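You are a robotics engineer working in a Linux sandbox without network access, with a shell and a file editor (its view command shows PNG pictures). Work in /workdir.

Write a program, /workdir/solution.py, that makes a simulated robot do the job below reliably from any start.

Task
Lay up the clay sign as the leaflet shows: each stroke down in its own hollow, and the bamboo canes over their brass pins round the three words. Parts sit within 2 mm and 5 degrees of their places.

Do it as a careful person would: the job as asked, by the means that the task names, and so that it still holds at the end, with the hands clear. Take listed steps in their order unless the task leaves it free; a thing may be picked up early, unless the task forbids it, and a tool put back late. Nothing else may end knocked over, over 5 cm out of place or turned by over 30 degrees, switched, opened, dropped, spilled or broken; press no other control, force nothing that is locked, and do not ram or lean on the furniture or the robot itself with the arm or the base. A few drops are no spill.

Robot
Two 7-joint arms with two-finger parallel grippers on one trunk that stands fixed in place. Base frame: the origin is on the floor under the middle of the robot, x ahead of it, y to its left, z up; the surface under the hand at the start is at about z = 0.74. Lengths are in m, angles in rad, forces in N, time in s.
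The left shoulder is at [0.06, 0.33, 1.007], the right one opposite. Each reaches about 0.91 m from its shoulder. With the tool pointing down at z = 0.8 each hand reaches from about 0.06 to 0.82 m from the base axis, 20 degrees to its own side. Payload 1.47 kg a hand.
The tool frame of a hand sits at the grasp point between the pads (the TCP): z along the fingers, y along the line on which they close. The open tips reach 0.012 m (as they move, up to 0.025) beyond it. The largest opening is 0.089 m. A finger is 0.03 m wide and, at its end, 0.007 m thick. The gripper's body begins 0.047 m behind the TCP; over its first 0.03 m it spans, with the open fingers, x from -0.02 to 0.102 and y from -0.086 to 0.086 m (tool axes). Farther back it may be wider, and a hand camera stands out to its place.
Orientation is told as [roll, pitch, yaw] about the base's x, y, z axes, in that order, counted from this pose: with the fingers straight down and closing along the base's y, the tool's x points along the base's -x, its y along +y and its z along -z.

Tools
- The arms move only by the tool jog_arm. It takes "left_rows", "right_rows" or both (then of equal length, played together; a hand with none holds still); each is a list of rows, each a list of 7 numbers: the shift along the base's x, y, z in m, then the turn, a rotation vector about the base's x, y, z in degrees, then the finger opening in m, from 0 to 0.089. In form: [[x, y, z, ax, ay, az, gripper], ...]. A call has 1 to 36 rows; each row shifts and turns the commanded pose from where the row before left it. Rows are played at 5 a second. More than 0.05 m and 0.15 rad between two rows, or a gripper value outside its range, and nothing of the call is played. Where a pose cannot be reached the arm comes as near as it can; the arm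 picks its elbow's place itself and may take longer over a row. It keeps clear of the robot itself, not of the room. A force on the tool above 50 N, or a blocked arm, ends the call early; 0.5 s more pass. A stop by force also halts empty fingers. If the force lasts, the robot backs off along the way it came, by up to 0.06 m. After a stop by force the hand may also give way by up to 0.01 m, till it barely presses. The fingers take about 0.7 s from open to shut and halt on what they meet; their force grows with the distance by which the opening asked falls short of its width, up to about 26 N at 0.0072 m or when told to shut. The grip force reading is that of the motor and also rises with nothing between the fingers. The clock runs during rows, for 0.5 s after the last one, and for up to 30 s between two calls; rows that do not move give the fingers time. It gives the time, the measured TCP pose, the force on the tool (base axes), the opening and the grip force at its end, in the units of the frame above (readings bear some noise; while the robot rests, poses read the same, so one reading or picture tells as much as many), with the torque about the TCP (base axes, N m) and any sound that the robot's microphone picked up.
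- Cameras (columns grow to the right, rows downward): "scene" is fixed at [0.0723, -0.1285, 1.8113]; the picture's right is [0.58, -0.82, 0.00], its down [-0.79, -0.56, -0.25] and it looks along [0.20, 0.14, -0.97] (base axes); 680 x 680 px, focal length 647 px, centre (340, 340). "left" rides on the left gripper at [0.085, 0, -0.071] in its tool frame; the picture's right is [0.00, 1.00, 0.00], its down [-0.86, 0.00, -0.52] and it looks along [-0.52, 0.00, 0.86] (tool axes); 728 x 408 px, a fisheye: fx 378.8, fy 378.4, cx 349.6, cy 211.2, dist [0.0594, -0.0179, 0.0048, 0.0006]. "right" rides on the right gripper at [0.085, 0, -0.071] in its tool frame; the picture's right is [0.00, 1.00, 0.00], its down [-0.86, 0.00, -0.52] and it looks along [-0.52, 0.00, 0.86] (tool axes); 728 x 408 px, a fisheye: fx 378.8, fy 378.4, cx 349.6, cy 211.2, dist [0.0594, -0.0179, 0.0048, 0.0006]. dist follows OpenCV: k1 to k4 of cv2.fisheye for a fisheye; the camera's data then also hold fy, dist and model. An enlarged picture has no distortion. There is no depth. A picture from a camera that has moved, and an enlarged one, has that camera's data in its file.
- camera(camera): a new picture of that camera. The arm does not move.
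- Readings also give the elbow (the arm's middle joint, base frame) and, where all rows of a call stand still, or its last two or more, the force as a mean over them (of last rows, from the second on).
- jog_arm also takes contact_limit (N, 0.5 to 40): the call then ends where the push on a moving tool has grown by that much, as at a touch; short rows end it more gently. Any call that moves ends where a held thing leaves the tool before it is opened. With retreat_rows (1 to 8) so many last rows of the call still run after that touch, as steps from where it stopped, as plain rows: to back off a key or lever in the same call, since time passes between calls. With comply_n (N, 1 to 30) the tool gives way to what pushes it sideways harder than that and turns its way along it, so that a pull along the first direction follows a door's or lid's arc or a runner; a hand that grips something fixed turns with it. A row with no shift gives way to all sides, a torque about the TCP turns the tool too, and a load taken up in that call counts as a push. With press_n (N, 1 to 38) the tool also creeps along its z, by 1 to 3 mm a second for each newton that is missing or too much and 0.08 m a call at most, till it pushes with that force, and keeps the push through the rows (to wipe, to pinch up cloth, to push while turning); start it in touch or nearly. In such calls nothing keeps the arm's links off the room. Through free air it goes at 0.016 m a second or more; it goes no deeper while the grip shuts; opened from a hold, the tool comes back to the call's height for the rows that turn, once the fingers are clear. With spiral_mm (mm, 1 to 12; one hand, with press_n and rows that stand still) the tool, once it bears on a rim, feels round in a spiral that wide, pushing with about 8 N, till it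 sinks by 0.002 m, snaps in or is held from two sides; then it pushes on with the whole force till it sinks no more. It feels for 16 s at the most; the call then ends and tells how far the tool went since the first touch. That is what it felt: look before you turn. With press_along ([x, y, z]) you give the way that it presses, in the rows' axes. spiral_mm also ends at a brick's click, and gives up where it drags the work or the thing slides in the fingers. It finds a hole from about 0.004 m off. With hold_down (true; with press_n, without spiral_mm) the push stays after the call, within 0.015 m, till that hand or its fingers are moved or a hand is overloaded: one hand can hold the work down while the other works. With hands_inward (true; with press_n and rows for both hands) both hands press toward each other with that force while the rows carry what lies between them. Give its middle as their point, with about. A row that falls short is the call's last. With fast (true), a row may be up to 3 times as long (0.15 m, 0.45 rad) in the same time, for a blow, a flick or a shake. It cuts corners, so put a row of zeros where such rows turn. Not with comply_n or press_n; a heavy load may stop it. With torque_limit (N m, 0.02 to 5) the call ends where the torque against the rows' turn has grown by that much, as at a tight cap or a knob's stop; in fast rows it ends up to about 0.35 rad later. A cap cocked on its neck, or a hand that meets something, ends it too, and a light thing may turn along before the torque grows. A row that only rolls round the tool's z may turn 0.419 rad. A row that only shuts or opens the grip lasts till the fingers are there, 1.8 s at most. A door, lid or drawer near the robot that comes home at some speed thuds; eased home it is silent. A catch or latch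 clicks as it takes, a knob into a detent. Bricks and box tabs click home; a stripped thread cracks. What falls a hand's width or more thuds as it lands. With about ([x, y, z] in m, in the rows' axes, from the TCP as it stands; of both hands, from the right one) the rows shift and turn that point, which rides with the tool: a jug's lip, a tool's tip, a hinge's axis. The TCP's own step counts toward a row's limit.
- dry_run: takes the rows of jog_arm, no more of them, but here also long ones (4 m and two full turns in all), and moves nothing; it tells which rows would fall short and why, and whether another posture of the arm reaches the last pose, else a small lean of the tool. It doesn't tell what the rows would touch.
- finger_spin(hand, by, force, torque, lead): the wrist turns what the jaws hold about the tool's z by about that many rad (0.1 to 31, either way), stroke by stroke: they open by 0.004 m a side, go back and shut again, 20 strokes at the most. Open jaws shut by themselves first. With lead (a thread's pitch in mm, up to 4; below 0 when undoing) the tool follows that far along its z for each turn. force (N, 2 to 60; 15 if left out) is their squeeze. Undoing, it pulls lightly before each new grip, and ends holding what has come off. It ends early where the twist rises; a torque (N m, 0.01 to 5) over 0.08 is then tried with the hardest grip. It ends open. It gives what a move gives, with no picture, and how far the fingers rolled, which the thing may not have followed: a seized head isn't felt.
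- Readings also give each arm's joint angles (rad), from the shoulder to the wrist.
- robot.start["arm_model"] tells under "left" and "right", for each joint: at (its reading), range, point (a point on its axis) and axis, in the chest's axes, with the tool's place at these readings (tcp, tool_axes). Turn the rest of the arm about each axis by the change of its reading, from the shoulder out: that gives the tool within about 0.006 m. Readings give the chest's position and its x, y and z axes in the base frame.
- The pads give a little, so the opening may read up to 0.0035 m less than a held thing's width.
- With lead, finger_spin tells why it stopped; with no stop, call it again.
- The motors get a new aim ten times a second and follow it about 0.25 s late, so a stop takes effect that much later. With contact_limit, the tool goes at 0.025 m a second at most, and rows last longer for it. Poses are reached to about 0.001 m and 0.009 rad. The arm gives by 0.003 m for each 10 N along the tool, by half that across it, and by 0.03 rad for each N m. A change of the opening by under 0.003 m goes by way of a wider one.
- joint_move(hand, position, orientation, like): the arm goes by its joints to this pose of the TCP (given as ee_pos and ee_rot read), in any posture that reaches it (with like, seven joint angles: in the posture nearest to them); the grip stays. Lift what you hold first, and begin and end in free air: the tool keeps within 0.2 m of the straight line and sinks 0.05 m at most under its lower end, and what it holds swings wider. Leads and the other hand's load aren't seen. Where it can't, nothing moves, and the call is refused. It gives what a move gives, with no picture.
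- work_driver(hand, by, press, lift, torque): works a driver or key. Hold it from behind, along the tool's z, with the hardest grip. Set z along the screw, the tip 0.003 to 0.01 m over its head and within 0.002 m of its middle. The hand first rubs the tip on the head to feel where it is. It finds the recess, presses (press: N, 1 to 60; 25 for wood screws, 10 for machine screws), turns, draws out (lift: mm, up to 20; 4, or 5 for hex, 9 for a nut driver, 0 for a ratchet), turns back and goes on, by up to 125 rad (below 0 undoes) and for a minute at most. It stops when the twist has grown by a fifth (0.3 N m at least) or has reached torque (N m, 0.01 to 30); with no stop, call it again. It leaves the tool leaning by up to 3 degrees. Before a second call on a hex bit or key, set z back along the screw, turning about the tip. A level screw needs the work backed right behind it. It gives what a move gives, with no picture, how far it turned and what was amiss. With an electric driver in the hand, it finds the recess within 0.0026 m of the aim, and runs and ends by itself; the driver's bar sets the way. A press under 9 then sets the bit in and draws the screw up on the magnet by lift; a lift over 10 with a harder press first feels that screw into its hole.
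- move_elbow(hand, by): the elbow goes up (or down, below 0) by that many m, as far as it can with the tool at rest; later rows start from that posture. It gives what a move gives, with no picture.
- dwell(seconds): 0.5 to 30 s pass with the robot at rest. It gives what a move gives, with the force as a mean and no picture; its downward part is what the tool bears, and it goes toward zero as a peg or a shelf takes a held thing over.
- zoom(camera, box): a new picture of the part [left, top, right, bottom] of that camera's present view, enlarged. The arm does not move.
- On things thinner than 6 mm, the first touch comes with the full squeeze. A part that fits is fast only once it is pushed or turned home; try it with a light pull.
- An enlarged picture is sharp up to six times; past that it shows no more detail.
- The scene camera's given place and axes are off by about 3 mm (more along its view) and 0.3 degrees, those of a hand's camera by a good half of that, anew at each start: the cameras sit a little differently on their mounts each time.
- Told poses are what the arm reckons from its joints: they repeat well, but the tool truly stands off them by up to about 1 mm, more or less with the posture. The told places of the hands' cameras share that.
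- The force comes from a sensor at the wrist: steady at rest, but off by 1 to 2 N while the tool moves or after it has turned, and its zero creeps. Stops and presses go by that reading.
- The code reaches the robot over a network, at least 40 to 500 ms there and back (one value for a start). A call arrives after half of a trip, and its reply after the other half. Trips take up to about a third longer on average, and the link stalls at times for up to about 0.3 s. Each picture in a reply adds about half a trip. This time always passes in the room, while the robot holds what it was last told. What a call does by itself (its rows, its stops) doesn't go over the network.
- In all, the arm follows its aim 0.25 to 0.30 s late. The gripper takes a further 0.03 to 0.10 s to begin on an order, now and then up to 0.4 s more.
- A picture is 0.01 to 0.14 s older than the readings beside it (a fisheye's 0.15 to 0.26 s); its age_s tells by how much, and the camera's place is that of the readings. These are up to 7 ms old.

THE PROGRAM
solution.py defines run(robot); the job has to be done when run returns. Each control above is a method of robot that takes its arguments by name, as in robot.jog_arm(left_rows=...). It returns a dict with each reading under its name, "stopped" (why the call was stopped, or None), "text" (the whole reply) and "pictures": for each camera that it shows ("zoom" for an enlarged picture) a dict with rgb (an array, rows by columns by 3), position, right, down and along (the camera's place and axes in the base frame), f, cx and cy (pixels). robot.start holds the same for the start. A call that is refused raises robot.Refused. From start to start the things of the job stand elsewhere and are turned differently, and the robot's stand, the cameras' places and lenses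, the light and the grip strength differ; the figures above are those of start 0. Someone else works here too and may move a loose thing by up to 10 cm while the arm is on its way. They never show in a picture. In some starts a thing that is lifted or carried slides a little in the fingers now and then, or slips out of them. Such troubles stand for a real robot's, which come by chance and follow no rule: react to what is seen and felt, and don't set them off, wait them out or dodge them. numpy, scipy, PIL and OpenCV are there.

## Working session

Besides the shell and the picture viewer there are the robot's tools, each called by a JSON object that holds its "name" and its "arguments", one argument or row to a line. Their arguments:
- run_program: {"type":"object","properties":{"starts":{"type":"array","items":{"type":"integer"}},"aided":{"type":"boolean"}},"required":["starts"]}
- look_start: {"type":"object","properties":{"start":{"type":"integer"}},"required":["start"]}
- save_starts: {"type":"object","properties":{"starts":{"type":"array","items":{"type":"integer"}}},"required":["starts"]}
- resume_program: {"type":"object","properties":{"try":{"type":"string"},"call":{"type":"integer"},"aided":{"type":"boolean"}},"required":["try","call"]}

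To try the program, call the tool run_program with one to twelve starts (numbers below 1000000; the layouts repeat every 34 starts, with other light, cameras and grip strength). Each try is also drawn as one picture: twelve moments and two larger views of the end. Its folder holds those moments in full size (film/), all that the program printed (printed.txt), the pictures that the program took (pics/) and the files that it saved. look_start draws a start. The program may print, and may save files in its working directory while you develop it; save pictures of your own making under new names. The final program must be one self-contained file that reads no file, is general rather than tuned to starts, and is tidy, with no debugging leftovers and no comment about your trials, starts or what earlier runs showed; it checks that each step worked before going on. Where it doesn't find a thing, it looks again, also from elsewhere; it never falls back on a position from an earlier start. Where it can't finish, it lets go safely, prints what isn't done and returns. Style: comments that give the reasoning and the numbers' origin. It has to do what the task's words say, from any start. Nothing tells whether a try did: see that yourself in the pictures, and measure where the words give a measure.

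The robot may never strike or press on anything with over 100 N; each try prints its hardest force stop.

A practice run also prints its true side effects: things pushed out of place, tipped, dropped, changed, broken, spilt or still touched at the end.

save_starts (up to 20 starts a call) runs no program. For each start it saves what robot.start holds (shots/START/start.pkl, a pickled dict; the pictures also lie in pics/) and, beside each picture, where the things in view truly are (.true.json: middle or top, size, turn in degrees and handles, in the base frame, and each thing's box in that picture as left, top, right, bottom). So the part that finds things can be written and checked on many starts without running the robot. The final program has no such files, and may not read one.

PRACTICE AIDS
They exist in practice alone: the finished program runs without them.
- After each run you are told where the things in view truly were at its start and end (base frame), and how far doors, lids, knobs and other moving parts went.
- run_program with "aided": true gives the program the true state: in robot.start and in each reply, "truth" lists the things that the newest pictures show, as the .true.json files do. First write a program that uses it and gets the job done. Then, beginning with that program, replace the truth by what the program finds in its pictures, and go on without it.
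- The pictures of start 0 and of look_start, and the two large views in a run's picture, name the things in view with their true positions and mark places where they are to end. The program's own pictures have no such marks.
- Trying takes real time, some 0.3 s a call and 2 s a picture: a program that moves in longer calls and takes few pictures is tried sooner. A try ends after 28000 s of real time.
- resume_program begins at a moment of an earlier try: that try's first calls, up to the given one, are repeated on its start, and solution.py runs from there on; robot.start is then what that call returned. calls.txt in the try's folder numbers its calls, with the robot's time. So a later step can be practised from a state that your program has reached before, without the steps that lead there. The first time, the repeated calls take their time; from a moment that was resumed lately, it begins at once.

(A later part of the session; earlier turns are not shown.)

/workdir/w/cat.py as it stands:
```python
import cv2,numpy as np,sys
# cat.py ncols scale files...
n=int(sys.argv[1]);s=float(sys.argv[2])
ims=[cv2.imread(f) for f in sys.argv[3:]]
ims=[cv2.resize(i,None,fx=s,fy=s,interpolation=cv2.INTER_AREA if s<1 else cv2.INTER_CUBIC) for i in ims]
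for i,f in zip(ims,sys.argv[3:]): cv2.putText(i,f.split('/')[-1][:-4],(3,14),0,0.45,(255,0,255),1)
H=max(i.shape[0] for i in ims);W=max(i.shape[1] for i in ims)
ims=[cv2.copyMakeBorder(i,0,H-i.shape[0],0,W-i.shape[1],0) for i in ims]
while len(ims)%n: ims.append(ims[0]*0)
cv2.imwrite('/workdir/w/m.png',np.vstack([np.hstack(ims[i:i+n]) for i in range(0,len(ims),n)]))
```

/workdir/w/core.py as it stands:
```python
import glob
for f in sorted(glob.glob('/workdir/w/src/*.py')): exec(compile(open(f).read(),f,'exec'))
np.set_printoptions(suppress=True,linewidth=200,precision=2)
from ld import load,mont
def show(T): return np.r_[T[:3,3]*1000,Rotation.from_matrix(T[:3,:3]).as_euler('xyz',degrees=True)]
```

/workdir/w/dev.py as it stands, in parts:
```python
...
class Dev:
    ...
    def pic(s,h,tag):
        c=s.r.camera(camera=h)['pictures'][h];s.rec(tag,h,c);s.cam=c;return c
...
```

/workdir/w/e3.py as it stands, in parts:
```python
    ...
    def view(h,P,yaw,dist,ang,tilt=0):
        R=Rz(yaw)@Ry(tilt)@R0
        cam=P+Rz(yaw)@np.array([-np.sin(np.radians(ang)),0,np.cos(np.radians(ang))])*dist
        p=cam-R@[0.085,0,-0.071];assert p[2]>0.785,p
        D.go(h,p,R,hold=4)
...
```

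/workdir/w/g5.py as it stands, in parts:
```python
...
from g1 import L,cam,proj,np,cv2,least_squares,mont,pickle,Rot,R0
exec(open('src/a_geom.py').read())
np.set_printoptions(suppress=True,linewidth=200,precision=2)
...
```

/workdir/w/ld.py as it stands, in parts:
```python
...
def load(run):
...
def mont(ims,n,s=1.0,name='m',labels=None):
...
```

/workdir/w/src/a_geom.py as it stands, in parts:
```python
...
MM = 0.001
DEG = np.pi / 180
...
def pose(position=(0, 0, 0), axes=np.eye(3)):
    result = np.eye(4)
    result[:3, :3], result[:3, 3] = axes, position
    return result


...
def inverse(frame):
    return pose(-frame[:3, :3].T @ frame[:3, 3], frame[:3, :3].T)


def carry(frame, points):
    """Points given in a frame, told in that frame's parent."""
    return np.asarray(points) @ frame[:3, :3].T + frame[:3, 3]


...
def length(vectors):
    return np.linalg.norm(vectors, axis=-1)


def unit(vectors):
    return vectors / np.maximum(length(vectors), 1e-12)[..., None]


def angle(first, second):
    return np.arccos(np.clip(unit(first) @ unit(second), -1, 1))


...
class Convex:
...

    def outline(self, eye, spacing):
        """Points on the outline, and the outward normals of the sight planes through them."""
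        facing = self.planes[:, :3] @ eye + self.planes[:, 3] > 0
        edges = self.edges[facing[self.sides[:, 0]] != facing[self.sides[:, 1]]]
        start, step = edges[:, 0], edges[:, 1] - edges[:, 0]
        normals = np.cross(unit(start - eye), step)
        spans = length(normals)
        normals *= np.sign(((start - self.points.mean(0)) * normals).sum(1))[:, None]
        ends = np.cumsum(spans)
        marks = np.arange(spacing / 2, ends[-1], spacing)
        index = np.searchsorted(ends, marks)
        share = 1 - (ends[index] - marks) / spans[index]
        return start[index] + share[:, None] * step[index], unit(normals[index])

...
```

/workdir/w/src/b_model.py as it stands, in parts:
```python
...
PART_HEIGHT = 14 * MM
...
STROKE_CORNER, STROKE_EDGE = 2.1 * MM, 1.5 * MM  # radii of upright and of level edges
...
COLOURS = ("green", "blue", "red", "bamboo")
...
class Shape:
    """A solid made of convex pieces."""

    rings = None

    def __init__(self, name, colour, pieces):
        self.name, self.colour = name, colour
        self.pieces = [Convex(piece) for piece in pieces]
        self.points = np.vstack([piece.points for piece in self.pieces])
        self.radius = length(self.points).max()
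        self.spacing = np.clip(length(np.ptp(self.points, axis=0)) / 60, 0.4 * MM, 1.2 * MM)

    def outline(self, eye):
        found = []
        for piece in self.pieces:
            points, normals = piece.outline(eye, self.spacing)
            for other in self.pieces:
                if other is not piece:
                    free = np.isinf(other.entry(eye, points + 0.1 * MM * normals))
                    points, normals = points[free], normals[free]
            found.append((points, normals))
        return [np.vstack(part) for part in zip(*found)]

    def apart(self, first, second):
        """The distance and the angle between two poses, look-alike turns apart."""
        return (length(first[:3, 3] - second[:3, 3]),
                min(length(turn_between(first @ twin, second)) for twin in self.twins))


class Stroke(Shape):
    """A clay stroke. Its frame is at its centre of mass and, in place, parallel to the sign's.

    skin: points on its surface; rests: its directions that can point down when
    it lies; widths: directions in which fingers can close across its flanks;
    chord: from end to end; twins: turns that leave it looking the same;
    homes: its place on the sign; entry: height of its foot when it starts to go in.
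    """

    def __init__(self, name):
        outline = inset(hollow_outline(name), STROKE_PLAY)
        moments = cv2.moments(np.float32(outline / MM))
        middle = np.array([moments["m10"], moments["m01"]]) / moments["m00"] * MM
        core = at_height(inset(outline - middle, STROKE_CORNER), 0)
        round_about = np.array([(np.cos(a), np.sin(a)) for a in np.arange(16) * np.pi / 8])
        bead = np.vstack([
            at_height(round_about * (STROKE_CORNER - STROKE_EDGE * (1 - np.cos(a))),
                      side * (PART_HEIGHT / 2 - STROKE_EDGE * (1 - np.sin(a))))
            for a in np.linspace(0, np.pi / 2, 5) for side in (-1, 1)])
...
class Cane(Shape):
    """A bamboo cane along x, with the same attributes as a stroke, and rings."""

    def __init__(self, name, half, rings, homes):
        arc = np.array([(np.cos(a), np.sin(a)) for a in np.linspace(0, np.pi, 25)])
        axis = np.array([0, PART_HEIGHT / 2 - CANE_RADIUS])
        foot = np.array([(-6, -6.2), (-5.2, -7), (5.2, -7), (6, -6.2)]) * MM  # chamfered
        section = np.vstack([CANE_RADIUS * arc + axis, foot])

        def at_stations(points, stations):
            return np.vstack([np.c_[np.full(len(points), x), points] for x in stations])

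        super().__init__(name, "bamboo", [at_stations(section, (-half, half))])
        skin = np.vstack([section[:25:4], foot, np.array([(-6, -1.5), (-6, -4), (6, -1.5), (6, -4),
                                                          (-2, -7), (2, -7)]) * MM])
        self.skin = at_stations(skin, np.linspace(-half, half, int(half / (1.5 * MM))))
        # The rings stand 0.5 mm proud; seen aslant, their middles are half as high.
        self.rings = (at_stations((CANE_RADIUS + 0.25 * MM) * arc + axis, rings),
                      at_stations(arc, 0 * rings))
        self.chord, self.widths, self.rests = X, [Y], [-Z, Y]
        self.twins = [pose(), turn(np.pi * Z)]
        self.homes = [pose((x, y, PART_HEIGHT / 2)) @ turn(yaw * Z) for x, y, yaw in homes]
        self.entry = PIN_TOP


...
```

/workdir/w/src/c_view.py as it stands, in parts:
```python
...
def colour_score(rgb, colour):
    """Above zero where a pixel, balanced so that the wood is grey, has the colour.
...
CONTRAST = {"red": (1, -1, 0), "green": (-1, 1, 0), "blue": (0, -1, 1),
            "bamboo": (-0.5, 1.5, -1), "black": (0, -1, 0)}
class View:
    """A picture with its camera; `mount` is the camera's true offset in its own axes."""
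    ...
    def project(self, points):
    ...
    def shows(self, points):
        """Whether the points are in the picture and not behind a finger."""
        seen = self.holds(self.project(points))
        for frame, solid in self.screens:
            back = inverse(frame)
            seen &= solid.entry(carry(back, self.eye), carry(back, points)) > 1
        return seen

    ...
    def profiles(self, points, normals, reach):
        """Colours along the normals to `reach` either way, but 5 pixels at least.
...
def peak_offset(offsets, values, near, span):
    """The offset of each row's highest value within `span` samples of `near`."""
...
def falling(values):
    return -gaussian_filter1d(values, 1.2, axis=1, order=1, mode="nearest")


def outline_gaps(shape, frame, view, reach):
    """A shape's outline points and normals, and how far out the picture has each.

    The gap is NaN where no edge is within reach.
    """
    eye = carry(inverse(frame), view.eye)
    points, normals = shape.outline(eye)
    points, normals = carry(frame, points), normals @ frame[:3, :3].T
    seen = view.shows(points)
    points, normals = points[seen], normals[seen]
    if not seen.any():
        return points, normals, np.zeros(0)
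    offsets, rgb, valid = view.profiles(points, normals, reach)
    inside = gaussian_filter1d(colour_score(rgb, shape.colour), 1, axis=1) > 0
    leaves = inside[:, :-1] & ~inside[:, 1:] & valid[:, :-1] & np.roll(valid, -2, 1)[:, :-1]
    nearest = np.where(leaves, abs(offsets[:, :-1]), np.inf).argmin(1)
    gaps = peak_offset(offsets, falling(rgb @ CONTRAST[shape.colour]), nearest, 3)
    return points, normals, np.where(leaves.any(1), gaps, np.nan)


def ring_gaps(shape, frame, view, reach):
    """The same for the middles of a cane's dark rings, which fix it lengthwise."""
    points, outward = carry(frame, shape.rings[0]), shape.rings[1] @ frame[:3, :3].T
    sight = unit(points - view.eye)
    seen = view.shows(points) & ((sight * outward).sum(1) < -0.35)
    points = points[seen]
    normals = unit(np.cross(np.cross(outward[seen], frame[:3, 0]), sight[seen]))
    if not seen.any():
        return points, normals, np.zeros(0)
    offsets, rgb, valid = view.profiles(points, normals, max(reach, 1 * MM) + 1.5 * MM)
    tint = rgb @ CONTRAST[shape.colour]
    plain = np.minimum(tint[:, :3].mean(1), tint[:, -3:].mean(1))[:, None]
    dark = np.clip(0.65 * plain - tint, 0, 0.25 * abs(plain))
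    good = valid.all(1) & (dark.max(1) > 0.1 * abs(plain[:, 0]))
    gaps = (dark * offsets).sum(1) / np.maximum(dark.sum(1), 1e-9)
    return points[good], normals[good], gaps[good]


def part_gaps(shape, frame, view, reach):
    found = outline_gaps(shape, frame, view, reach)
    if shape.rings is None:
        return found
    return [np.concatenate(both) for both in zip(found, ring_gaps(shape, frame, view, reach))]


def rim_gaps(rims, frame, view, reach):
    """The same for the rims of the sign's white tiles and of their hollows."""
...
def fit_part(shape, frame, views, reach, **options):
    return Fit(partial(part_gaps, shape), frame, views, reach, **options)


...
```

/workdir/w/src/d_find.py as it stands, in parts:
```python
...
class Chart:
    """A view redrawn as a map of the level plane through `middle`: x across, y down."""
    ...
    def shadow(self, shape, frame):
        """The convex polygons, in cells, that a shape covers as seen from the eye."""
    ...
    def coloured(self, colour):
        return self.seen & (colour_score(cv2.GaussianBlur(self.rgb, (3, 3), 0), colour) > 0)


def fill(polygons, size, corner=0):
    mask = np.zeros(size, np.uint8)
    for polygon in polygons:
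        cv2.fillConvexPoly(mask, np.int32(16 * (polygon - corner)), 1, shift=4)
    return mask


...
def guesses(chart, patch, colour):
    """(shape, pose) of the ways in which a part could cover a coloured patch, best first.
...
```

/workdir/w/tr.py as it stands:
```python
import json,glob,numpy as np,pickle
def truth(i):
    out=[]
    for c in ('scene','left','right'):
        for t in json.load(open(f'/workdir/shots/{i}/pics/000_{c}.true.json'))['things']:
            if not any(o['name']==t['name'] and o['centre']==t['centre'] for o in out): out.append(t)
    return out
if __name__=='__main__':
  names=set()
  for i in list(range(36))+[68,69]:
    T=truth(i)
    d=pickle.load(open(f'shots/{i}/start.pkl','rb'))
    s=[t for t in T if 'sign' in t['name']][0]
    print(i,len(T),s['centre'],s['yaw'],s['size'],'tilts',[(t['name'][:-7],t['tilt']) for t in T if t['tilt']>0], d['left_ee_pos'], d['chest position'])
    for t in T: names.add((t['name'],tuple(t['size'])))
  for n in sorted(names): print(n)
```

```bash
cd /workdir/w; cat >> core.py <<'E'
def draw(v,shape,frame,reach=0.5*MM,crop=True,size=500,wood=None):
    im=np.clip(v.rgb,0,255).astype(np.uint8).copy()
    P,N,G=part_gaps(shape,frame,v,reach) if isinstance(shape,Shape) else rim_gaps(shape,frame,v,reach)
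    if not len(P): return cv2.resize(im,(size,size))
    u=v.project(P);um=v.project(P+N*np.nan_to_num(G)[:,None])
    c=(u.min(0)+u.max(0))/2;r=np.ptp(u,axis=0).max()/2*1.15+8
    if not crop: c=v.size/2;r=v.size.max()/2
    s=size/2/r;M=np.array([[s,0,size/2-s*c[0]],[0,s,size/2-s*c[1]]])
    im=cv2.warpAffine(im,M,(size,size),flags=cv2.INTER_CUBIC)
    for a,b,g in zip(u*s+M[:,2],um*s+M[:,2],G):
        cv2.circle(im,tuple(np.int32(a*16)),18,(255,0,255) if np.isnan(g) else (255,255,255),-1,cv2.LINE_AA,4)
        if np.isfinite(g): cv2.circle(im,tuple(np.int32(b*16)),14,(255,140,0),-1,cv2.LINE_AA,4)
    return im
def wood_of(pic):
    rgb=pic['rgb'].reshape(-1,3).astype(float);m=(rgb[:,0]>rgb[:,2]*1.15)&(rgb[:,1]>70)
    w=np.median(rgb[m],0);return w/w[1]
def centre_of(v,z):
    d=v.pose[:3,:3]@np.r_[(v.size/2-v.centre)/v.focal,1];return v.eye+d*(z-v.eye[2])/d[2]
E
cat > t2.py <<'E'
from core import *
import time,sys
ims=[];lab_=[]
for run,idx in (('004_start15',[39,43,45,47,51,57,63,91]),('007_start24',[25,44,46,48])):
  L=load(run)
  for i in idx:
    l=L[i];w=wood_of(L[i-1]['pic']);v=View(l['pic'],wood=w);tag=l['tag']
    col=[c for c in COLOURS if c in tag];col=col[0] if col else 'red' if tag=='side' else 'bamboo'
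    ch=Chart(v,centre_of(v,0.751),0.25 if tag=='long' else 0.08,0.7*MM if col!='bamboo' else MM)
    n,lab,st,cen=cv2.connectedComponentsWithStats(np.uint8(ch.coloured(col)))
    k=1+np.argmax(st[1:,4]/(20+length(cen[1:]-np.array(lab.shape[::-1])/2)))
    G=guesses(ch,lab==k,col)
    s,f=G[0];r=fit_part(s,f,[v],3*MM,spread=((.02,.02,.005),.3))
    ims.append(draw(v,s,r.pose,size=440));lab_.append(f'{i} {s.name} {r.agreement:.2f}')
mont(ims,4,labels=lab_)
E
python t2.py
```

```text
(no output)
```

View /workdir/w/m.png

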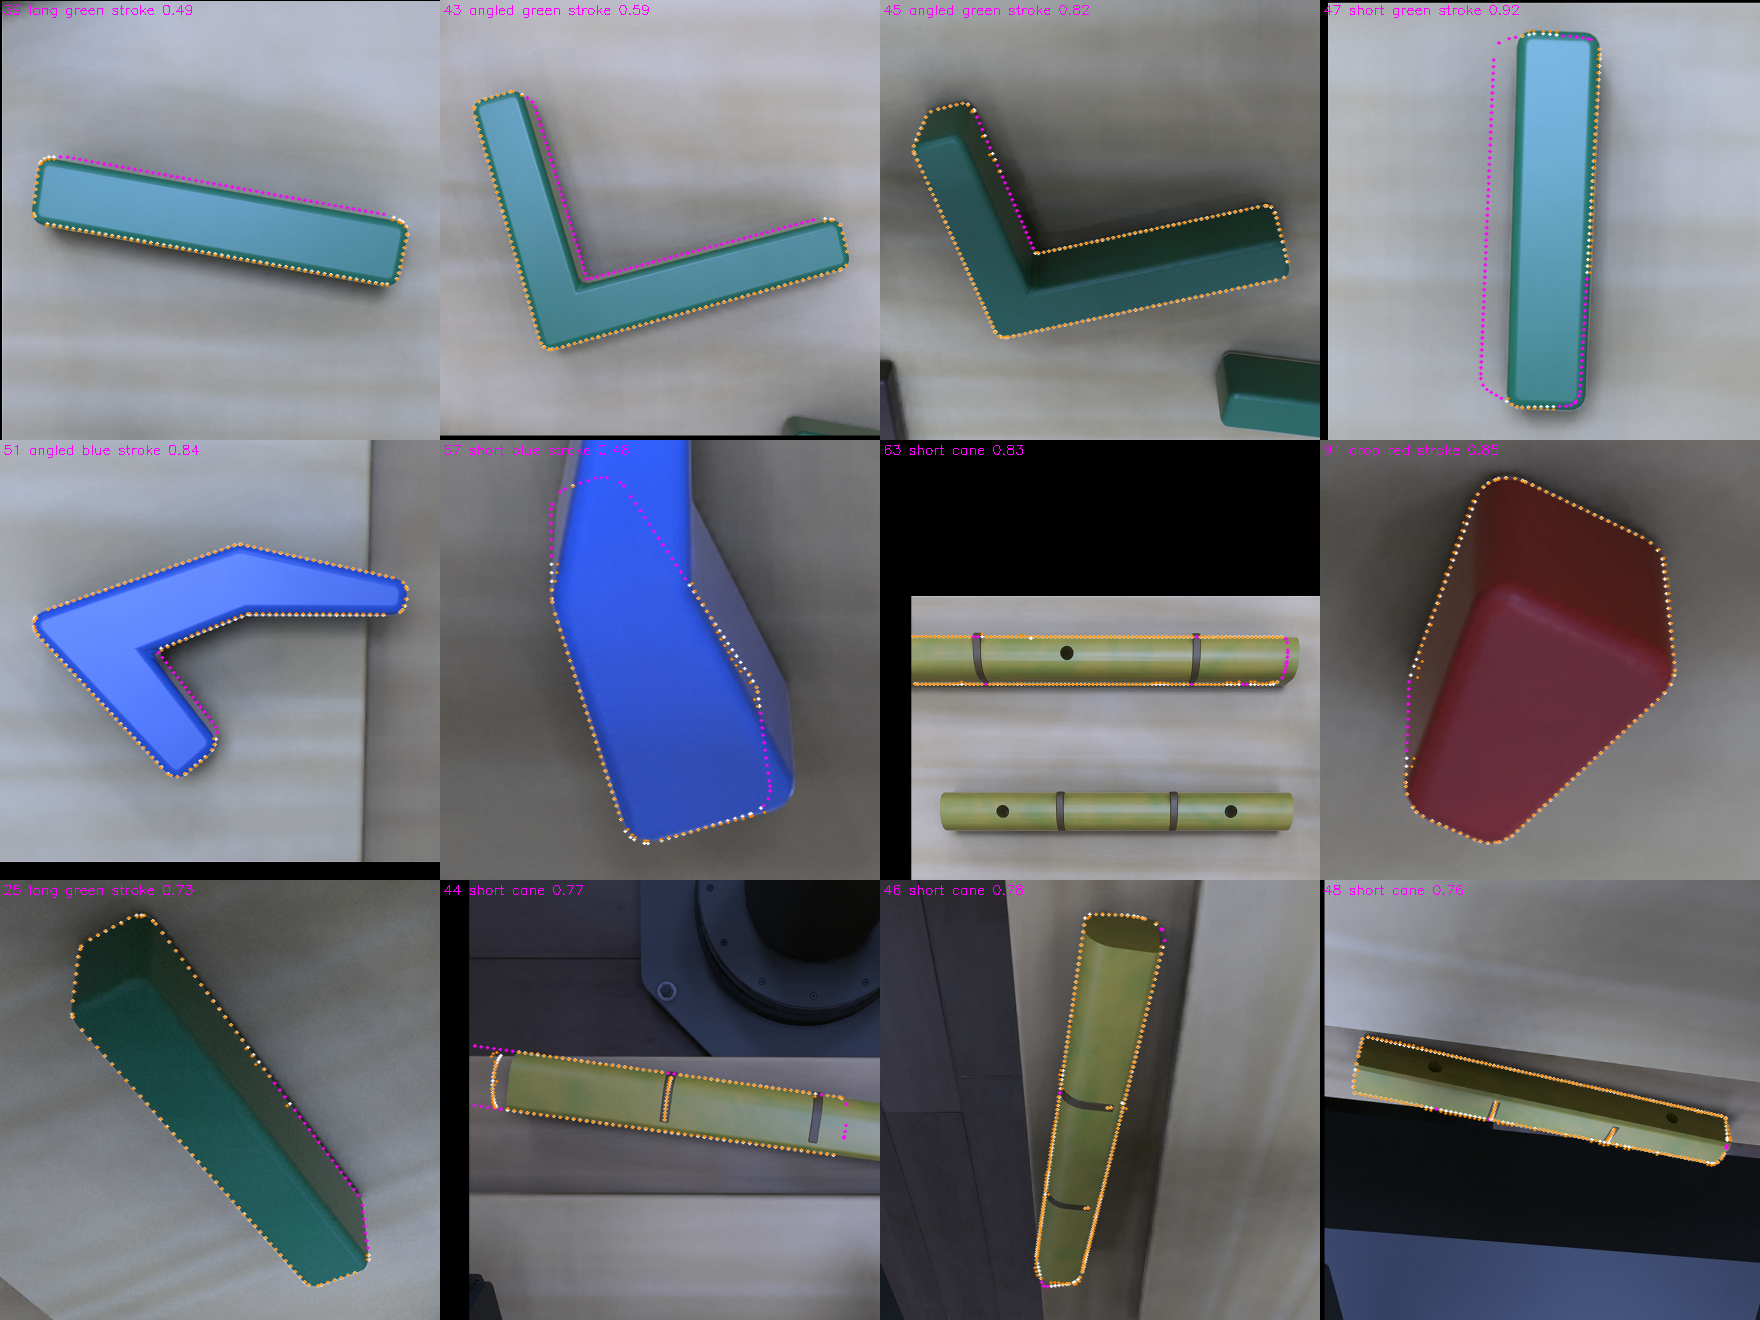

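```bash
cd /workdir/w; python - <<'E'
s=open('src/a_geom.py').read()
s=s.replace('''    def outline(self, eye, spacing):
        """Points on the outline, and the outward normals of the sight planes through them."""
        facing = self.planes[:, :3] @ eye + self.planes[:, 3] > 0
''','''    def outline(self, eye, spacing, grazing):
        """Points on the outline, and the outward normals of the sight planes through them.

        Faces seen at less than the angle `grazing` are left outside the outline.
        """
        least = np.sin(grazing) * length(eye - self.points.mean(0))
        facing = self.planes[:, :3] @ eye + self.planes[:, 3] > least
''')
open('src/a_geom.py','w').write(s)
s=open('src/b_model.py').read()
s=s.replace("piece.outline(eye, self.spacing)","piece.outline(eye, self.spacing, self.grazing)")
s=s.replace('''    rings = None
''','''    rings, grazing = None, 0.0
''')
s=s.replace('''    homes: its place on the sign; entry: height of its foot when it starts to go in.
    """
''','''    homes: its place on the sign; entry: height of its foot when it starts to go in.
    """

    grazing = 12 * DEG  # at flatter angles the glaze mirrors the wood and shows no colour
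''')
open('src/b_model.py','w').write(s)
s=open('src/d_find.py').read()
s=s.replace('''        return self.seen & (colour_score(cv2.GaussianBlur(self.rgb, (3, 3), 0), colour) > 0)
''','''        """Where the colour is; gaps as narrow as a cane's rings and holes are closed."""
        mask = np.uint8(colour_score(cv2.GaussianBlur(self.rgb, (3, 3), 0), colour) > 0)
        return self.seen & (cv2.morphologyEx(mask, cv2.MORPH_CLOSE, self.disc(2.5 * MM)) > 0)

    def disc(self, radius):
        width = 2 * round(radius / self.step) + 1
        return cv2.getStructuringElement(cv2.MORPH_ELLIPSE, (width, width))
''')
open('src/d_find.py','w').write(s)
E
cat > t1.py <<'E'
from core import *
import time,sys
D=[]
for run,idx in (('004_start15',[i for i in range(39,108,2) if not 70<i<80]),('007_start24',[15,17,19,21,23,25,27,33,35,37,39,44,46,48])):
  L=load(run)
  for i in idx:
    l=L[i];w=wood_of(L[i-1]['pic']);v=View(l['pic'],wood=w);tag=l['tag']
    col=[c for c in COLOURS if c in tag];col=col[0] if col else 'red' if tag=='side' else 'bamboo'
    t=time.time()
    ch=Chart(v,centre_of(v,0.751),0.25 if tag=='long' else 0.08,0.7*MM if col!='bamboo' else MM)
    n,lab,st,cen=cv2.connectedComponentsWithStats(np.uint8(ch.coloured(col)))
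    k=1+np.argmax(st[1:,4]/(5+length(cen[1:]-np.array(lab.shape[::-1])/2)))
    G=guesses(ch,lab==k,col);t1=time.time()-t
    R=[(s,fit_part(s,f,[v],3*MM,spread=((.02,.02,.005),.15))) for s,f in G[:6]]
    for s,r in R:
        m=fill(ch.shadow(s,r.pose),lab.shape)>0;r.iou=(m&(lab==k)).sum()/((m&ch.seen)|(lab==k)).sum()
    o=np.argsort([r.misfit/36-r.iou for s,r in R]);D.append((v,*R[o[0]]))
    print(i,tag[:18].ljust(18),' | '.join(f'{j} {R[j][0].name[:11]} {R[j][1].agreement:.2f} {R[j][1].iou:.2f} t{angle(R[j][1].pose[:3,2],Z)/DEG:.0f}' for j in o[:3]))
for g in (0,4,6,8,10,12,14,16,20):
    Stroke.grazing=g*DEG
    A=[fit_part(s,r.pose,[v],MM,spread=((.02,.02,.005),.15)) for v,s,r in D if isinstance(s,Stroke)]
    print(g,np.mean([a.agreement for a in A]),np.sort([a.agreement for a in A])[:5],np.mean([a.misfit for a in A]))
E
python t1.py
```

```text
39 long straight gree 0 long green  1.00 0.86 t10 | 1 short green 0.90 0.79 t179 | 2 angled gree 0.63 0.90 t91
41 long straight gree 0 long green  0.99 0.95 t179 | 2 short green 0.87 0.80 t177 | 1 long green  0.50 0.88 t92
43 angled green strok 0 angled gree 1.00 0.88 t2
45 angled green strok 0 angled gree 0.86 0.91 t1
47 short straight gre 0 short green 0.99 0.95 t3 | 1 long green  0.92 0.89 t1 | 3 angled gree 0.75 0.72 t166
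49 short straight gre 0 short green 0.93 0.93 t2 | 1 long green  0.83 0.85 t4 | 2 angled gree 0.82 0.85 t15
51 angled blue stroke 0 angled blue 0.89 0.90 t3
53 angled blue stroke 0 angled blue 0.91 0.92 t0 | 1 angled blue 0.51 0.86 t70 | 2 angled blue 0.46 0.89 t79
55 curved blue stroke 0 curved blue 0.97 0.86 t7
57 curved blue stroke 2 curved blue 0.84 0.84 t2 | 1 curved blue 0.72 0.84 t2 | 0 short blue  0.47 0.70 t164
59 short red stroke   0 short red s 1.00 0.86 t10
61 short red stroke   0 short red s 0.97 0.96 t1 | 1 short red s 0.87 0.95 t108 | 3 short red s 0.84 0.95 t66
63 short bamboo cane  0 short cane 0.96 0.98 t2 | 2 short cane 0.55 0.80 t84 | 1 short cane 0.55 0.80 t86
65 short bamboo cane  0 short cane 0.97 0.92 t1 | 1 short cane 0.92 0.91 t72 | 2 short cane 0.82 0.91 t70
67 short bamboo cane  0 short cane 0.97 0.90 t0 | 2 short cane 0.54 0.79 t86 | 1 short cane 0.54 0.79 t83
69 short bamboo cane  0 short cane 0.97 0.97 t1 | 1 short cane 0.92 0.96 t72 | 2 short cane 0.83 0.96 t69
81 hooked blue stroke 0 hooked blue 0.84 0.92 t1 | 1 hooked blue 0.71 0.72 t167 | 2 hooked blue 0.69 0.73 t20
83 hooked blue stroke 0 hooked blue 0.91 0.91 t0 | 2 hooked blue 0.73 0.85 t177 | 5 hooked blue 0.68 0.82 t95
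85 short blue stroke  0 short blue  0.97 0.97 t4
87 short blue stroke  1 short blue  0.94 0.93 t2 | 0 short blue  0.92 0.93 t2 | 2 short blue  0.67 0.87 t62
89 drop red stroke    1 drop red st 1.00 0.96 t178 | 0 drop red st 0.99 0.90 t8 | 3 short red s 0.46 0.74 t86
91 drop red stroke    4 drop red st 0.68 0.91 t3 | 3 drop red st 0.61 0.89 t20 | 0 drop red st 0.62 0.92 t173
93 long curved red st 0 long red st 0.96 0.95 t8 | 1 long red st 0.30 0.69 t162
95 long curved red st 0 long red st 0.88 0.95 t0 | 1 long red st 0.46 0.85 t166
97 curved red stroke  0 curved red  1.00 0.94 t2
99 curved red stroke  0 curved red  0.77 0.94 t1 | 1 short red s 0.50 0.78 t19 | 2 short red s 0.42 0.74 t93
101 short bamboo cane  0 short cane 0.96 0.98 t1 | 2 short cane 0.54 0.80 t84 | 1 short cane 0.54 0.80 t85
103 short bamboo cane  0 short cane 0.97 0.99 t0 | 1 short cane 0.92 0.98 t71 | 2 short cane 0.83 0.98 t70
105 short bamboo cane  0 short cane 0.84 0.96 t1 | 1 short cane 0.55 0.80 t80 | 2 short cane 0.45 0.86 t89
107 short bamboo cane  0 short cane 0.90 0.95 t2 | 1 short cane 0.83 0.96 t73 | 2 short cane 0.78 0.95 t112
15 side               0 short red s 1.00 0.98 t90 | 1 short red s 0.97 0.96 t90 | 4 long red st 0.85 0.82 t4
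17 side               2 short red s 0.84 0.95 t91 | 0 short red s 0.80 0.96 t162 | 5 curved red  0.62 0.83 t12
19 side               1 short red s 0.97 0.93 t90 | 0 short red s 0.65 0.80 t166 | 2 short red s 0.42 0.85 t17
21 side               0 short red s 0.93 0.96 t89 | 2 short red s 0.94 0.96 t89 | 1 short red s 0.64 0.86 t10
23 side               1 short red s 0.91 0.91 t85 | 0 short red s 0.91 0.88 t81 | 2 short red s 0.47 0.83 t165
25 green              0 long green  0.75 0.86 t1 | 1 short green 0.68 0.77 t179 | 3 short green 0.55 0.67 t68
27 green              0 long green  0.99 0.83 t12 | 1 short green 0.91 0.78 t179
33 cane               0 short cane 0.96 0.92 t2 | 1 short cane 0.55 0.78 t84 | 2 short cane 0.55 0.77 t83
35 cane               2 short cane 0.96 0.86 t3 | 0 short cane 0.88 0.87 t113 | 1 short cane 0.88 0.86 t69
37 cane               0 short cane 0.95 0.93 t1 | 1 short cane 0.89 0.92 t71 | 2 short cane 0.78 0.92 t69
39 cane               0 short cane 0.88 0.90 t1 | 2 short cane 0.52 0.76 t92 | 1 short cane 0.47 0.76 t89
44 caneside           2 short cane 0.93 0.77 t88 | 1 short cane 0.90 0.77 t88 | 0 short cane 0.89 0.77 t26
46 caneside           1 short cane 0.89 0.97 t85 | 0 short cane 0.79 0.96 t103 | 2 short cane 0.72 0.95 t35
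48 caneside           1 short cane 0.76 0.94 t83 | 2 short cane 0.76 0.94 t94 | 0 short cane 0.75 0.95 t9
0 0.8887247512519407 [0.52 0.57 0.59 0.59 0.71] 4.19778807209875
4 0.8714237419943637 [0.54 0.55 0.57 0.59 0.73] 4.86689759054009
6 0.8660220481752996 [0.54 0.54 0.57 0.58 0.72] 5.029684471429534
8 0.8952656057308607 [0.54 0.55 0.72 0.75 0.8 ] 3.9661892687445985
10 0.9135210035163935 [0.57 0.74 0.76 0.77 0.82] 3.378356822242551
12 0.9152872166281207 [0.7  0.77 0.77 0.83 0.84] 3.0409498095985743
14 0.9140982023537982 [0.73 0.75 0.77 0.82 0.84] 3.073039704817588
16 0.9079498153901554 [0.61 0.74 0.76 0.81 0.83] 3.274701878431999
20 0.8701073950909951 [0.54 0.63 0.63 0.64 0.69] 4.522031040954323
```

```bash
cd /workdir/w; python - <<'E'
s=open('src/a_geom.py').read()
s=s.replace('''    def outline(self, eye, spacing, grazing):
        """Points on the outline, and the outward normals of the sight planes through them.

        Faces seen at less than the angle `grazing` are left outside the outline.
        """
        least = np.sin(grazing) * length(eye - self.points.mean(0))
        facing = self.planes[:, :3] @ eye + self.planes[:, 3] > least
''','''    def outline(self, eye, spacing):
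        """Points on the outline, and the outward normals of the sight planes through them."""
        facing = self.planes[:, :3] @ eye + self.planes[:, 3] > 0
''')
open('src/a_geom.py','w').write(s)
s=open('src/b_model.py').read()
s=s.replace("piece.outline(eye, self.spacing, self.grazing)","piece.outline(eye, self.spacing)")
s=s.replace('''    rings, grazing = None, 0.0
''','''    rings = None
''')
s=s.replace('''    grazing = 12 * DEG  # at flatter angles the glaze mirrors the wood and shows no colour
''','''    flank = PART_HEIGHT - 2 * STROKE_EDGE  # height of the flat of its sides
''')
s=s.replace('''with the same attributes as a stroke, and rings."""
''','''with the same attributes as a stroke, and rings."""

    flank = 7.2 * MM
''')
open('src/b_model.py','w').write(s)
s=open('src/c_view.py').read()
a=s.index('def outline_gaps');b=s.index('def ring_gaps')
s=s[:a]+'''def colour_gaps(view, points, normals, colour, reach):
    """How far out along each normal the colour ends; NaN where it doesn't within reach."""
    offsets, rgb, valid = view.profiles(points, normals, reach)
    inside = gaussian_filter1d(colour_score(rgb, colour), 1, axis=1) > 0
    leaves = inside[:, :-1] & ~inside[:, 1:] & valid[:, :-1] & np.roll(valid, -2, 1)[:, :-1]
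    nearest = np.where(leaves, abs(offsets[:, :-1]), np.inf).argmin(1)
    gaps = peak_offset(offsets, falling(rgb @ CONTRAST[colour]), nearest, 3)
    return np.where(leaves.any(1), gaps, np.nan)


def outline_gaps(shape, frame, view, reach):
    """A shape's outline points and normals, and how far out the picture has each.

    A flank seen at under 25 degrees may mirror the ground instead of showing
    its colour, so there the colour may end at its foot or at its top.
    """
    eye = carry(inverse(frame), view.eye)
    points, normals = shape.outline(eye)
    up = np.sign(eye[2]) * Z
    facing = (unit(eye - points) * unit(normals * (1, 1, 0))).sum(1)
    grazed = (normals @ up < -0.005) & (facing < np.sin(25 * DEG))
    tops = carry(frame, points + shape.flank * grazed[:, None] * up)
    points, normals = carry(frame, points), normals @ frame[:3, :3].T
    seen = view.shows(points)
    points, tops, normals = points[seen], tops[seen], normals[seen]
    if not seen.any():
        return points, normals, np.zeros(0)
    gaps, top_gaps = (colour_gaps(view, at, normals, shape.colour, reach) for at in (points, tops))
    higher = np.isnan(gaps) | (abs(top_gaps) < abs(gaps))
    return np.where(higher[:, None], tops, points), normals, np.where(higher, top_gaps, gaps)


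'''+s[b:]
open('src/c_view.py','w').write(s)
E
sed -i '/^for g in/,$d' t1.py; cat >> t1.py <<'E'
A=[r for v,s,r in D if isinstance(s,Stroke)]
print(np.mean([a.agreement for a in A]),np.sort([a.agreement for a in A])[:5],np.mean([a.misfit for a in A]))
E
python t1.py | cut -c1-90
```

```text
39 long straight gree 0 long green  0.98 0.87 t10 | 1 short green 0.90 0.77 t179 | 2 angle
41 long straight gree 0 long green  0.98 0.95 t179 | 1 long green  0.86 0.94 t110 | 2 shor
43 angled green strok 0 angled gree 0.98 0.88 t2
45 angled green strok 0 angled gree 0.82 0.92 t1
47 short straight gre 1 long green  0.92 0.91 t0 | 0 short green 0.96 0.83 t13 | 3 angled 
49 short straight gre 0 short green 0.93 0.94 t1 | 2 angled gree 0.83 0.87 t16 | 1 long gr
51 angled blue stroke 0 angled blue 0.95 0.91 t2
53 angled blue stroke 0 angled blue 0.93 0.92 t1 | 1 angled blue 0.52 0.86 t70 | 2 angled 
55 curved blue stroke 0 curved blue 0.98 0.90 t4
57 curved blue stroke 2 curved blue 0.78 0.85 t2 | 1 curved blue 0.76 0.85 t2 | 0 short bl
59 short red stroke   0 short red s 1.00 0.95 t3
61 short red stroke   0 short red s 1.00 0.96 t0 | 1 short red s 0.86 0.95 t109 | 3 short 
63 short bamboo cane  0 short cane 0.96 0.98 t2 | 1 short cane 0.56 0.80 t83 | 2 short can
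65 short bamboo cane  0 short cane 0.97 0.92 t1 | 1 short cane 0.92 0.91 t108 | 2 short ca
67 short bamboo cane  0 short cane 0.97 0.90 t0 | 2 short cane 0.56 0.79 t83 | 1 short can
69 short bamboo cane  0 short cane 0.97 0.97 t1 | 1 short cane 0.90 0.96 t72 | 2 short can
81 hooked blue stroke 0 hooked blue 0.96 0.93 t1 | 1 hooked blue 0.69 0.77 t178 | 2 hooked
83 hooked blue stroke 0 hooked blue 0.90 0.91 t0 | 2 hooked blue 0.72 0.85 t176 | 1 hooked
85 short blue stroke  0 short blue  1.00 0.97 t6
87 short blue stroke  1 short blue  1.00 0.94 t1 | 0 short blue  1.00 0.94 t1 | 2 short bl
89 drop red stroke    0 drop red st 1.00 0.96 t3 | 1 drop red st 1.00 0.96 t179 | 2 drop r
91 drop red stroke    4 drop red st 0.89 0.92 t1 | 3 drop red st 0.88 0.92 t1 | 0 drop red
93 long curved red st 0 long red st 0.98 0.96 t4 | 1 long red st 0.42 0.75 t176
95 long curved red st 0 long red st 1.00 0.95 t0 | 1 long red st 0.44 0.86 t166
97 curved red stroke  0 curved red  1.00 0.97 t1
99 curved red stroke  0 curved red  0.98 0.94 t1 | 1 short red s 0.54 0.79 t19 | 2 short r
101 short bamboo cane  0 short cane 0.96 0.98 t1 | 1 short cane 0.55 0.80 t83 | 2 short ca
103 short bamboo cane  0 short cane 0.97 0.99 t0 | 1 short cane 0.89 0.99 t109 | 2 short c
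105 short bamboo cane  0 short cane 0.84 0.96 t1 | 1 short cane 0.55 0.80 t79 | 2 short ca
107 short bamboo cane  0 short cane 0.90 0.95 t2 | 1 short cane 0.83 0.96 t73 | 2 short ca
15 side               1 short red s 1.00 0.97 t90 | 0 short red s 0.98 0.97 t88 | 3 long r
17 side               2 short red s 1.00 0.97 t92 | 0 short red s 0.83 0.96 t159 | 3 short
19 side               1 short red s 1.00 0.94 t90 | 0 short red s 0.63 0.81 t167 | 2 short
21 side               2 short red s 0.99 0.95 t89 | 0 short red s 0.98 0.95 t89 | 1 short 
23 side               0 short red s 0.94 0.98 t93 | 1 short red s 0.95 0.93 t88 | 2 short 
25 green              0 long green  0.82 0.87 t1 | 1 short green 0.77 0.77 t179 | 2 long g
27 green              0 long green  0.96 0.84 t11 | 1 short green 0.89 0.78 t179
33 cane               0 short cane 0.97 0.92 t2 | 2 short cane 0.55 0.79 t85 | 1 short can
35 cane               2 short cane 0.96 0.86 t3 | 1 short cane 0.87 0.86 t69 | 0 short can
37 cane               0 short cane 0.96 0.93 t1 | 1 short cane 0.89 0.92 t72 | 2 short can
39 cane               0 short cane 0.88 0.90 t1 | 1 short cane 0.47 0.77 t91 | 2 short can
44 caneside           2 short cane 0.92 0.77 t88 | 1 short cane 0.89 0.77 t87 | 0 short ca
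46 caneside           1 short cane 0.88 0.96 t85 | 0 short cane 0.79 0.96 t102 | 2 short c
48 caneside           1 short cane 0.76 0.94 t84 | 2 short cane 0.76 0.94 t94 | 0 short ca
0.9541266225858084 [0.78 0.82 0.82 0.89 0.9 ] 2.08354473173799
```

```bash
cd /workdir; ls runs; cat runs/006*/printed.txt | cut -c1-150 | head -75
```

```text
003_start0
004_start15
005_start15
006_start24
007_start24
Traceback (most recent call last):
  File "solution.py", line 59, in run
    for a in [(60,0.15,0,25),(60,0.15,45,-20),(150,0.15,45,-20),(240,0.15,45,-20),(150,0.2,10,0)]: shot('left','side',P,0.025,*a)
                                                                                                   ~~~~^^^^^^^^^^^^^^^^^^^^^^^^^^
  File "solution.py", line 53, in shot
    view(h,P,*a);D.pic(h,tag);D.zoomat(h,tag,P,rad)
    ~~~~^^^^^^^^
  File "solution.py", line 50, in view
    p=cam-R@[0.085,0,-0.071];assert p[2]>0.80,p
                                    ^^^^^^^^^
AssertionError: [0.42251513 0.6657294  0.79472959]
```

```bash
cd /workdir; cat runs/005*/printed.txt | cut -c1-150 | head -48; python - <<'E'
import pickle
d=pickle.load(open('/workdir/shots/3/start.pkl','rb'))
print(d.keys()); print(d['arm_model']['left']); print(d['chest position'],d['chest axes'])
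E
```

```text
big          [-0.1  0.6 -0.4] [0.34 1.97 3.74] | [-0.4  0.4 -0.2] [-1.97  0.34 -0.26] 3.8
x.25         [-0.65  0.4  -0.2 ] [-1.97  0.34 -0.26] | [-0.65  0.4  -0.2 ] [-1.97  0.34 -0.26] 2.1
x.25         [-0.9  0.4 -0.2] [-1.97  0.34 -0.26] | [-0.9  0.4 -0.2] [-1.97  0.34 -0.26] 2.1
x.25         [-0.45  1.   -0.2 ] [-1.97  0.34  1.74] | [-0.35  1.   -0.2 ] [-1.97  0.34 -0.26] 2.0
x.25         [-0.6  1.  -0.2] [-2.31 -1.63 -0.26] | [-0.6  1.  -0.2] [-1.97  0.34 -0.26] 2.0
x.25         [-0.85  1.   -0.2 ] [-1.97  0.34 -0.26] | [-0.85  1.   -0.2 ] [-1.97  0.34 -0.26] 2.1
x.25         [-1.1  1.  -0.2] [-1.97  0.34 -0.26] | [-1.1  0.9 -0.2] [-1.97  0.34 -0.26] 2.1
yaw.1        [-1.1  1.  -0.2] [-1.97  0.34 -2.01] | [-1.1  1.  -0.2] [-1.97  0.34 -2.01] 2.0
yaw.1        [-1.1  1.  -0.2] [-1.97  0.34 -3.75] | [-1.1  1.  -0.2] [-1.97  0.34 -3.75] 2.1
yaw.1        [-1.1  1.  -0.2] [-1.97  0.34 -5.5 ] | [-1.1  1.  -0.2] [-1.97  0.34 -5.5 ] 2.0
yaw.1        [-1.1  1.  -0.2] [-1.97  0.34 -7.24] | [-1.1  1.  -0.2] [-1.97  0.34 -7.24] 2.1
yaw.1        [-1.1  1.  -0.2] [-1.97  0.33  0.01] | [-1.1  1.  -0.2] [-1.97  0.33  0.01] 2.1
yaw.1        [-1.1  1.  -0.2] [-1.97  0.32 -1.74] | [-1.1  1.  -0.2] [-1.97  0.32 -1.74] 2.1
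z1           [-1.   0.8 -0.3] [-1.97  0.32 -1.74] | [-0.9  0.8 -0.3] [-1.97  0.32 -1.74] 2.0
z1           [-0.8  1.  -0.2] [-1.97  0.32 -0.74] | [-0.9  1.  -0.2] [-1.97  0.32 -1.74] 2.1
z1           [-0.7  1.  -0.3] [-2.3  -1.65  0.27] | [-0.7  0.9 -0.3] [-2.3  -1.65 -2.73] 2.1
z1           [-0.9  0.9 -0.2] [-2.3  -1.65 -0.73] | [-1.   0.9 -0.3] [-1.97  0.33 -2.74] 2.1
z2           [-0.8  1.1 -0.5] [-2.3  -1.65  0.27] | [-0.7  1.  -0.4] [-2.3  -1.65  0.27] 2.0
z2           [-0.6  0.9 -0.5] [-2.3  -1.65 -1.73] | [-0.6  0.9 -0.4] [-2.3  -1.65 -0.73] 2.0
z2           [-0.8  0.8 -0.4] [-1.97  0.32 -1.74] | [-0.7  0.9 -0.2] [-2.14 -0.66 -1.73] 2.0
z4           [-0.7  0.8 -0.2] [-3.28 -1.49  0.27] | [-0.6  0.8 -0.3] [-1.31 -1.81  0.27] 2.1
z4           [-0.6  0.8 -0.2] [-2.3  -1.65 -1.73] | [-0.5  0.7 -0.3] [-1.97  0.32 -1.74] 2.1
z4           [-0.8  0.8 -0. ] [-2.3  -1.65 -1.73] | [-0.8  0.9 -0. ] [-1.97  0.32 -1.74] 2.0
z.5x8        [-0.8  0.9 -0.3] [-1.97  0.32 -1.74] | [-0.8  0.8 -0.2] [-2.3  -1.65 -1.73] 3.4
z.5x8        [-1.2  0.7 -0.6] [-1.97  0.32 -1.74] | [-1.2  0.7 -0.4] [-2.3  -1.65 -1.73] 3.7
z.5x8        [-1.   0.4  0.5] [-1.97  0.32 -1.74] | [-0.9  0.3  0.5] [-2.3  -1.65 -1.73] 3.4
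x.2 bob      [-0.9  0.7  0.1] [-2.3  -1.65  0.27] | [-1.   0.5  0.2] [-2.3  -1.65 -1.73] 2.2
x.2 bob      [-0.7  0.4  0.1] [-2.3  -1.65 -0.73] | [-0.5  0.6  0.2] [-2.3  -1.65 -1.73] 2.3
x.2 bob      [-0.7  0.7  0.2] [-0.99  0.16  0.26] | [-0.7  0.6  0.3] [-2.3  -1.65 -2.73] 2.3
x.2 bob      [-0.7  0.5  0.1] [-2.3  -1.65  0.27] | [-0.8  0.4 -0. ] [-2.14 -0.66 -2.73] 2.2
y.2 bob      [-0.7  0.4 -0.2] [-1.97  0.32 -2.48] | [-0.7  0.4 -0.1] [-2.3  -1.65 -3.48] 2.3
y.2 bob      [-0.7  0.7 -0.1] [-1.97  0.32 -4.23] | [-0.5  0.7 -0. ] [-2.3  -1.65 -5.22] 2.2
y.2 bob      [-0.4  1.1  0.1] [-1.98  0.31  3.03] | [-0.4  1.1  0.2] [-0.99  0.16  2.03] 2.3
y.2 bob      [-0.1  0.6  0.3] [-1.98  0.31  1.28] | [-0.2  0.3  0.2] [-1.98  0.31 -0.72] 2.2
y.2 bob      [-0.1  0.2  0.2] [-1.98  0.31  1.03] | [-0.1  0.2  0.3] [-1.98  0.31  1.03] 2.2
y.2 bob      [-0.3  0.2  0.6] [-1.98  0.31  2.77] | [-0.5  0.4 -0.5] [-1.98  0.31  2.77] 2.3
y.2 bob      [-0.6  0.3 -0.2] [-1.97  0.32 -3.48] | [-0.6  0.4 -0.1] [-1.97  0.32 -3.48] 2.3
y.2 bob      [-0.5  0.3 -0.1] [-1.97  0.32 -1.74] | [-0.5  0.2 -0. ] [-1.97  0.32 -1.74] 2.4
big          [-1.4  0.3 -1. ] [-2.56  4.3   1.13] | [-0.9  0.1 -0.5] [-3.76  2.42  0.13] 2.8
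big          [-0.9  0.4 -0. ] [-2.3  -1.65 -3.73] | [-0.5  0.2 -0.1] [-1.97  0.32  0.26] 2.9
big          [-0.8  0.5 -0. ] [-2.96  0.48  0.26] | [-0.8  0.5 -0. ] [-1.97  0.32  0.26] 2.8
big          [-0.8  0.7 -0.5] [0.   0.   0.26] | [-1.1  0.7 -0.6] [-1.97  0.32  0.26] 2.9
contact      [-0.7  1.  -0.2] [-1.97  0.32  0.26] | [-0.6  0.9 -0. ] [-1.97  0.32  0.26] 2.6
contact      [-0.5  0.7  0.2] [-1.97  0.32  0.26] | [-0.6  0.5  0.2] [-1.97  0.32  0.26] 2.7
contact      [-0.7  0.  -0.1] [-1.97  0.32  0.26] | [-0.6  0.   0.2] [-1.97  0.32  0.26] 2.6
time: 108.2
left_ee_pos: [0.5017, 0.15, 0.8162]
left_ee_rot: [0.0, 0.002, 1.409]
dict_keys(['stopped', 'text', 'time', 'left_ee_pos', 'left_ee_rot', 'left_ft_force', 'left_moment', 'left_gripper_width', 'left_grip_force', 'left_joint angles', 'left_elbow', 'right_ee_pos', 'right_ee_rot', 'right_ft_force', 'right_moment', 'right_gripper_width', 'right_grip_force', 'right_joint angles', 'right_elbow', 'chest position', 'chest axes', 'pictures', 'arm_model'])
{'at': [0.6634, -0.33004, -0.25133, 2.02319, -0.08116, 1.43885, -2.70509], 'range': [[-3.05433, 3.05433], [-2.02458, 2.05949], [-3.05433, 3.05433], [-0.05236, 3.15905], [-3.05433, 3.05433], [-1.65806, 3.10669], [-3.05433, 3.05433]], 'point': [[0.06, 0.33, 0.0], [0.06, 0.33, 0.0], [-0.0148, 0.3885, 0.2772], [0.0311, 0.3691, 0.2937], [0.3508, 0.2272, 0.3253], [0.3508, 0.2272, 0.3253], [0.4197, 0.1951, 0.2284]], 'axis': [[0.0, 0.0, -1.0], [0.6158, 0.7879, 0.0], [0.2554, -0.1996, -0.946], [0.4111, 0.908, -0.0806], [-0.8987, 0.4185, 0.1311], [0.4222, 0.9065, -0.0003], [-0.0003, 0.0005, 1.0]], 'slides': [False, False, False, False, False, False, False], 'tcp': [0.4197, 0.195, 0.0786], 'tool_axes': [[-1.0, -0.0007, -0.0003], [-0.0007, 1.0, -0.0005], [0.0003, -0.0005, -1.0]]}
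[-0.0, -0.0001, 1.0069] [[1.0, 0.0004, 0.0], [-0.0004, 1.0, 0.0], [0.0, 0.0, 1.0]]
```

```bash
cd /workdir/w; python - <<'E'
from tr import *
for i in range(34):
    T=truth(i);s=np.array(T[0]['centre'])
    for t in T[1:]:
        d=np.array(t['centre'])-s
        if d[0]>0.06 and abs(d[1])<0.36: print(i,s[:2],t['name'],d[:2].round(3),t['yaw'],t['tilt'])
print(sorted(t['tilt'] for i in range(34) for t in truth(i) if 'cane' in t['name'] and t['tilt']>0))
print([(i,truth(i)[0]['centre'][:2]) for i in range(34) if truth(i)[0]['centre'][0]>0.6])
E
python cat.py 2 1.1 ../shots/12/pics/000_left.png ../shots/22/pics/000_left.png ../shots/14/pics/000_left.png ../shots/27/pics/000_left.png ../shots/23/pics/000_left.png ../shots/12/pics/000_right.png
```

```text
0 [0.475 0.11 ] short straight green stroke [0.164 0.274] 139.0 0
1 [0.544 0.135] angled green stroke [0.208 0.307] 38.0 0
1 [0.544 0.135] angled blue stroke [0.095 0.242] 103.0 9
2 [0.525 0.11 ] short bamboo cane [0.102 0.298] -5.0 6
3 [0.475 0.11 ] curved blue stroke [0.081 0.303] 173.0 0
4 [0.575 0.11 ] curved blue stroke [0.063 0.314] 131.0 0
5 [0.525 0.11 ] curved blue stroke [0.239 0.279] 145.0 0
6 [0.525 0.11 ] short straight green stroke [0.155 0.317] 52.0 0
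9 [0.675 0.11 ] short straight green stroke [0.077 0.297] 2.0 0
10 [0.471 0.113] angled green stroke [0.06  0.292] -8.0 0
10 [0.471 0.113] short straight green stroke [0.175 0.288] 74.0 0
11 [0.525 0.11 ] curved blue stroke [0.111 0.314] 62.0 13
12 [0.575 0.11 ] long straight green stroke [0.218 0.25 ] 110.0 0
12 [0.575 0.11 ] curved blue stroke [0.085 0.261] 101.0 0
13 [0.475 0.16 ] curved blue stroke [0.09  0.341] 136.0 0
14 [0.675 0.01 ] short red stroke [0.112 0.333] 151.0 12
15 [0.475 0.11 ] curved blue stroke [0.139 0.281] 52.0 0
16 [0.525 0.21 ] curved blue stroke [0.089 0.338] 170.0 0
17 [0.475 0.11 ] long straight green stroke [0.108 0.352] -145.0 13
18 [0.515 0.114] angled green stroke [0.131 0.307] -107.0 6
19 [0.475 0.11 ] angled green stroke [0.153 0.306] 35.0 0
20 [0.475 0.16 ] long straight green stroke [0.11  0.325] 158.0 15
20 [0.475 0.16 ] short straight green stroke [0.064 0.293] 174.0 0
21 [0.475 0.16 ] short straight green stroke [0.142 0.287] -130.0 0
22 [0.525 0.16 ] long straight green stroke [0.097 0.261] 98.0 0
22 [0.525 0.16 ] short straight green stroke [0.263 0.284] 108.0 0
22 [0.525 0.16 ] curved blue stroke [0.08  0.324] 53.0 0
23 [0.575 0.11 ] short straight green stroke [0.077 0.284] -31.0 0
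23 [0.575 0.11 ] curved blue stroke [0.235 0.313] -66.0 0
24 [0.525 0.21 ] short straight green stroke [0.197 0.248] -49.0 0
25 [0.575 0.11 ] curved blue stroke [0.153 0.261] 42.0 0
26 [0.475 0.11 ] long straight green stroke [0.152 0.287] -73.0 0
26 [0.475 0.11 ] curved blue stroke [0.072 0.28 ] 133.0 0
29 [0.575 0.11 ] curved blue stroke [0.166 0.28 ] 66.0 0
30 [0.575 0.11 ] short straight green stroke [0.083 0.272] 26.0 0
30 [0.575 0.11 ] curved blue stroke [0.186 0.357] 165.0 0
31 [0.525 0.16 ] long straight green stroke [0.121 0.26 ] 47.0 8
31 [0.525 0.16 ] curved blue stroke [0.162 0.346] -81.0 0
32 [0.475 0.11 ] long straight green stroke [0.068 0.309] 56.0 0
32 [0.475 0.11 ] curved blue stroke [0.166 0.309] 135.0 0
33 [0.475 0.11 ] short straight green stroke [0.229 0.348] -21.0 0
33 [0.475 0.11 ] curved blue stroke [0.111 0.272] 84.0 13
[6, 6, 6, 7, 8, 9, 15, 15, 90, 90, 90, 90, 90, 90, 90]
[(9, [0.675, 0.11]), (14, [0.675, 0.01]), (27, [0.675, 0.11])]
```

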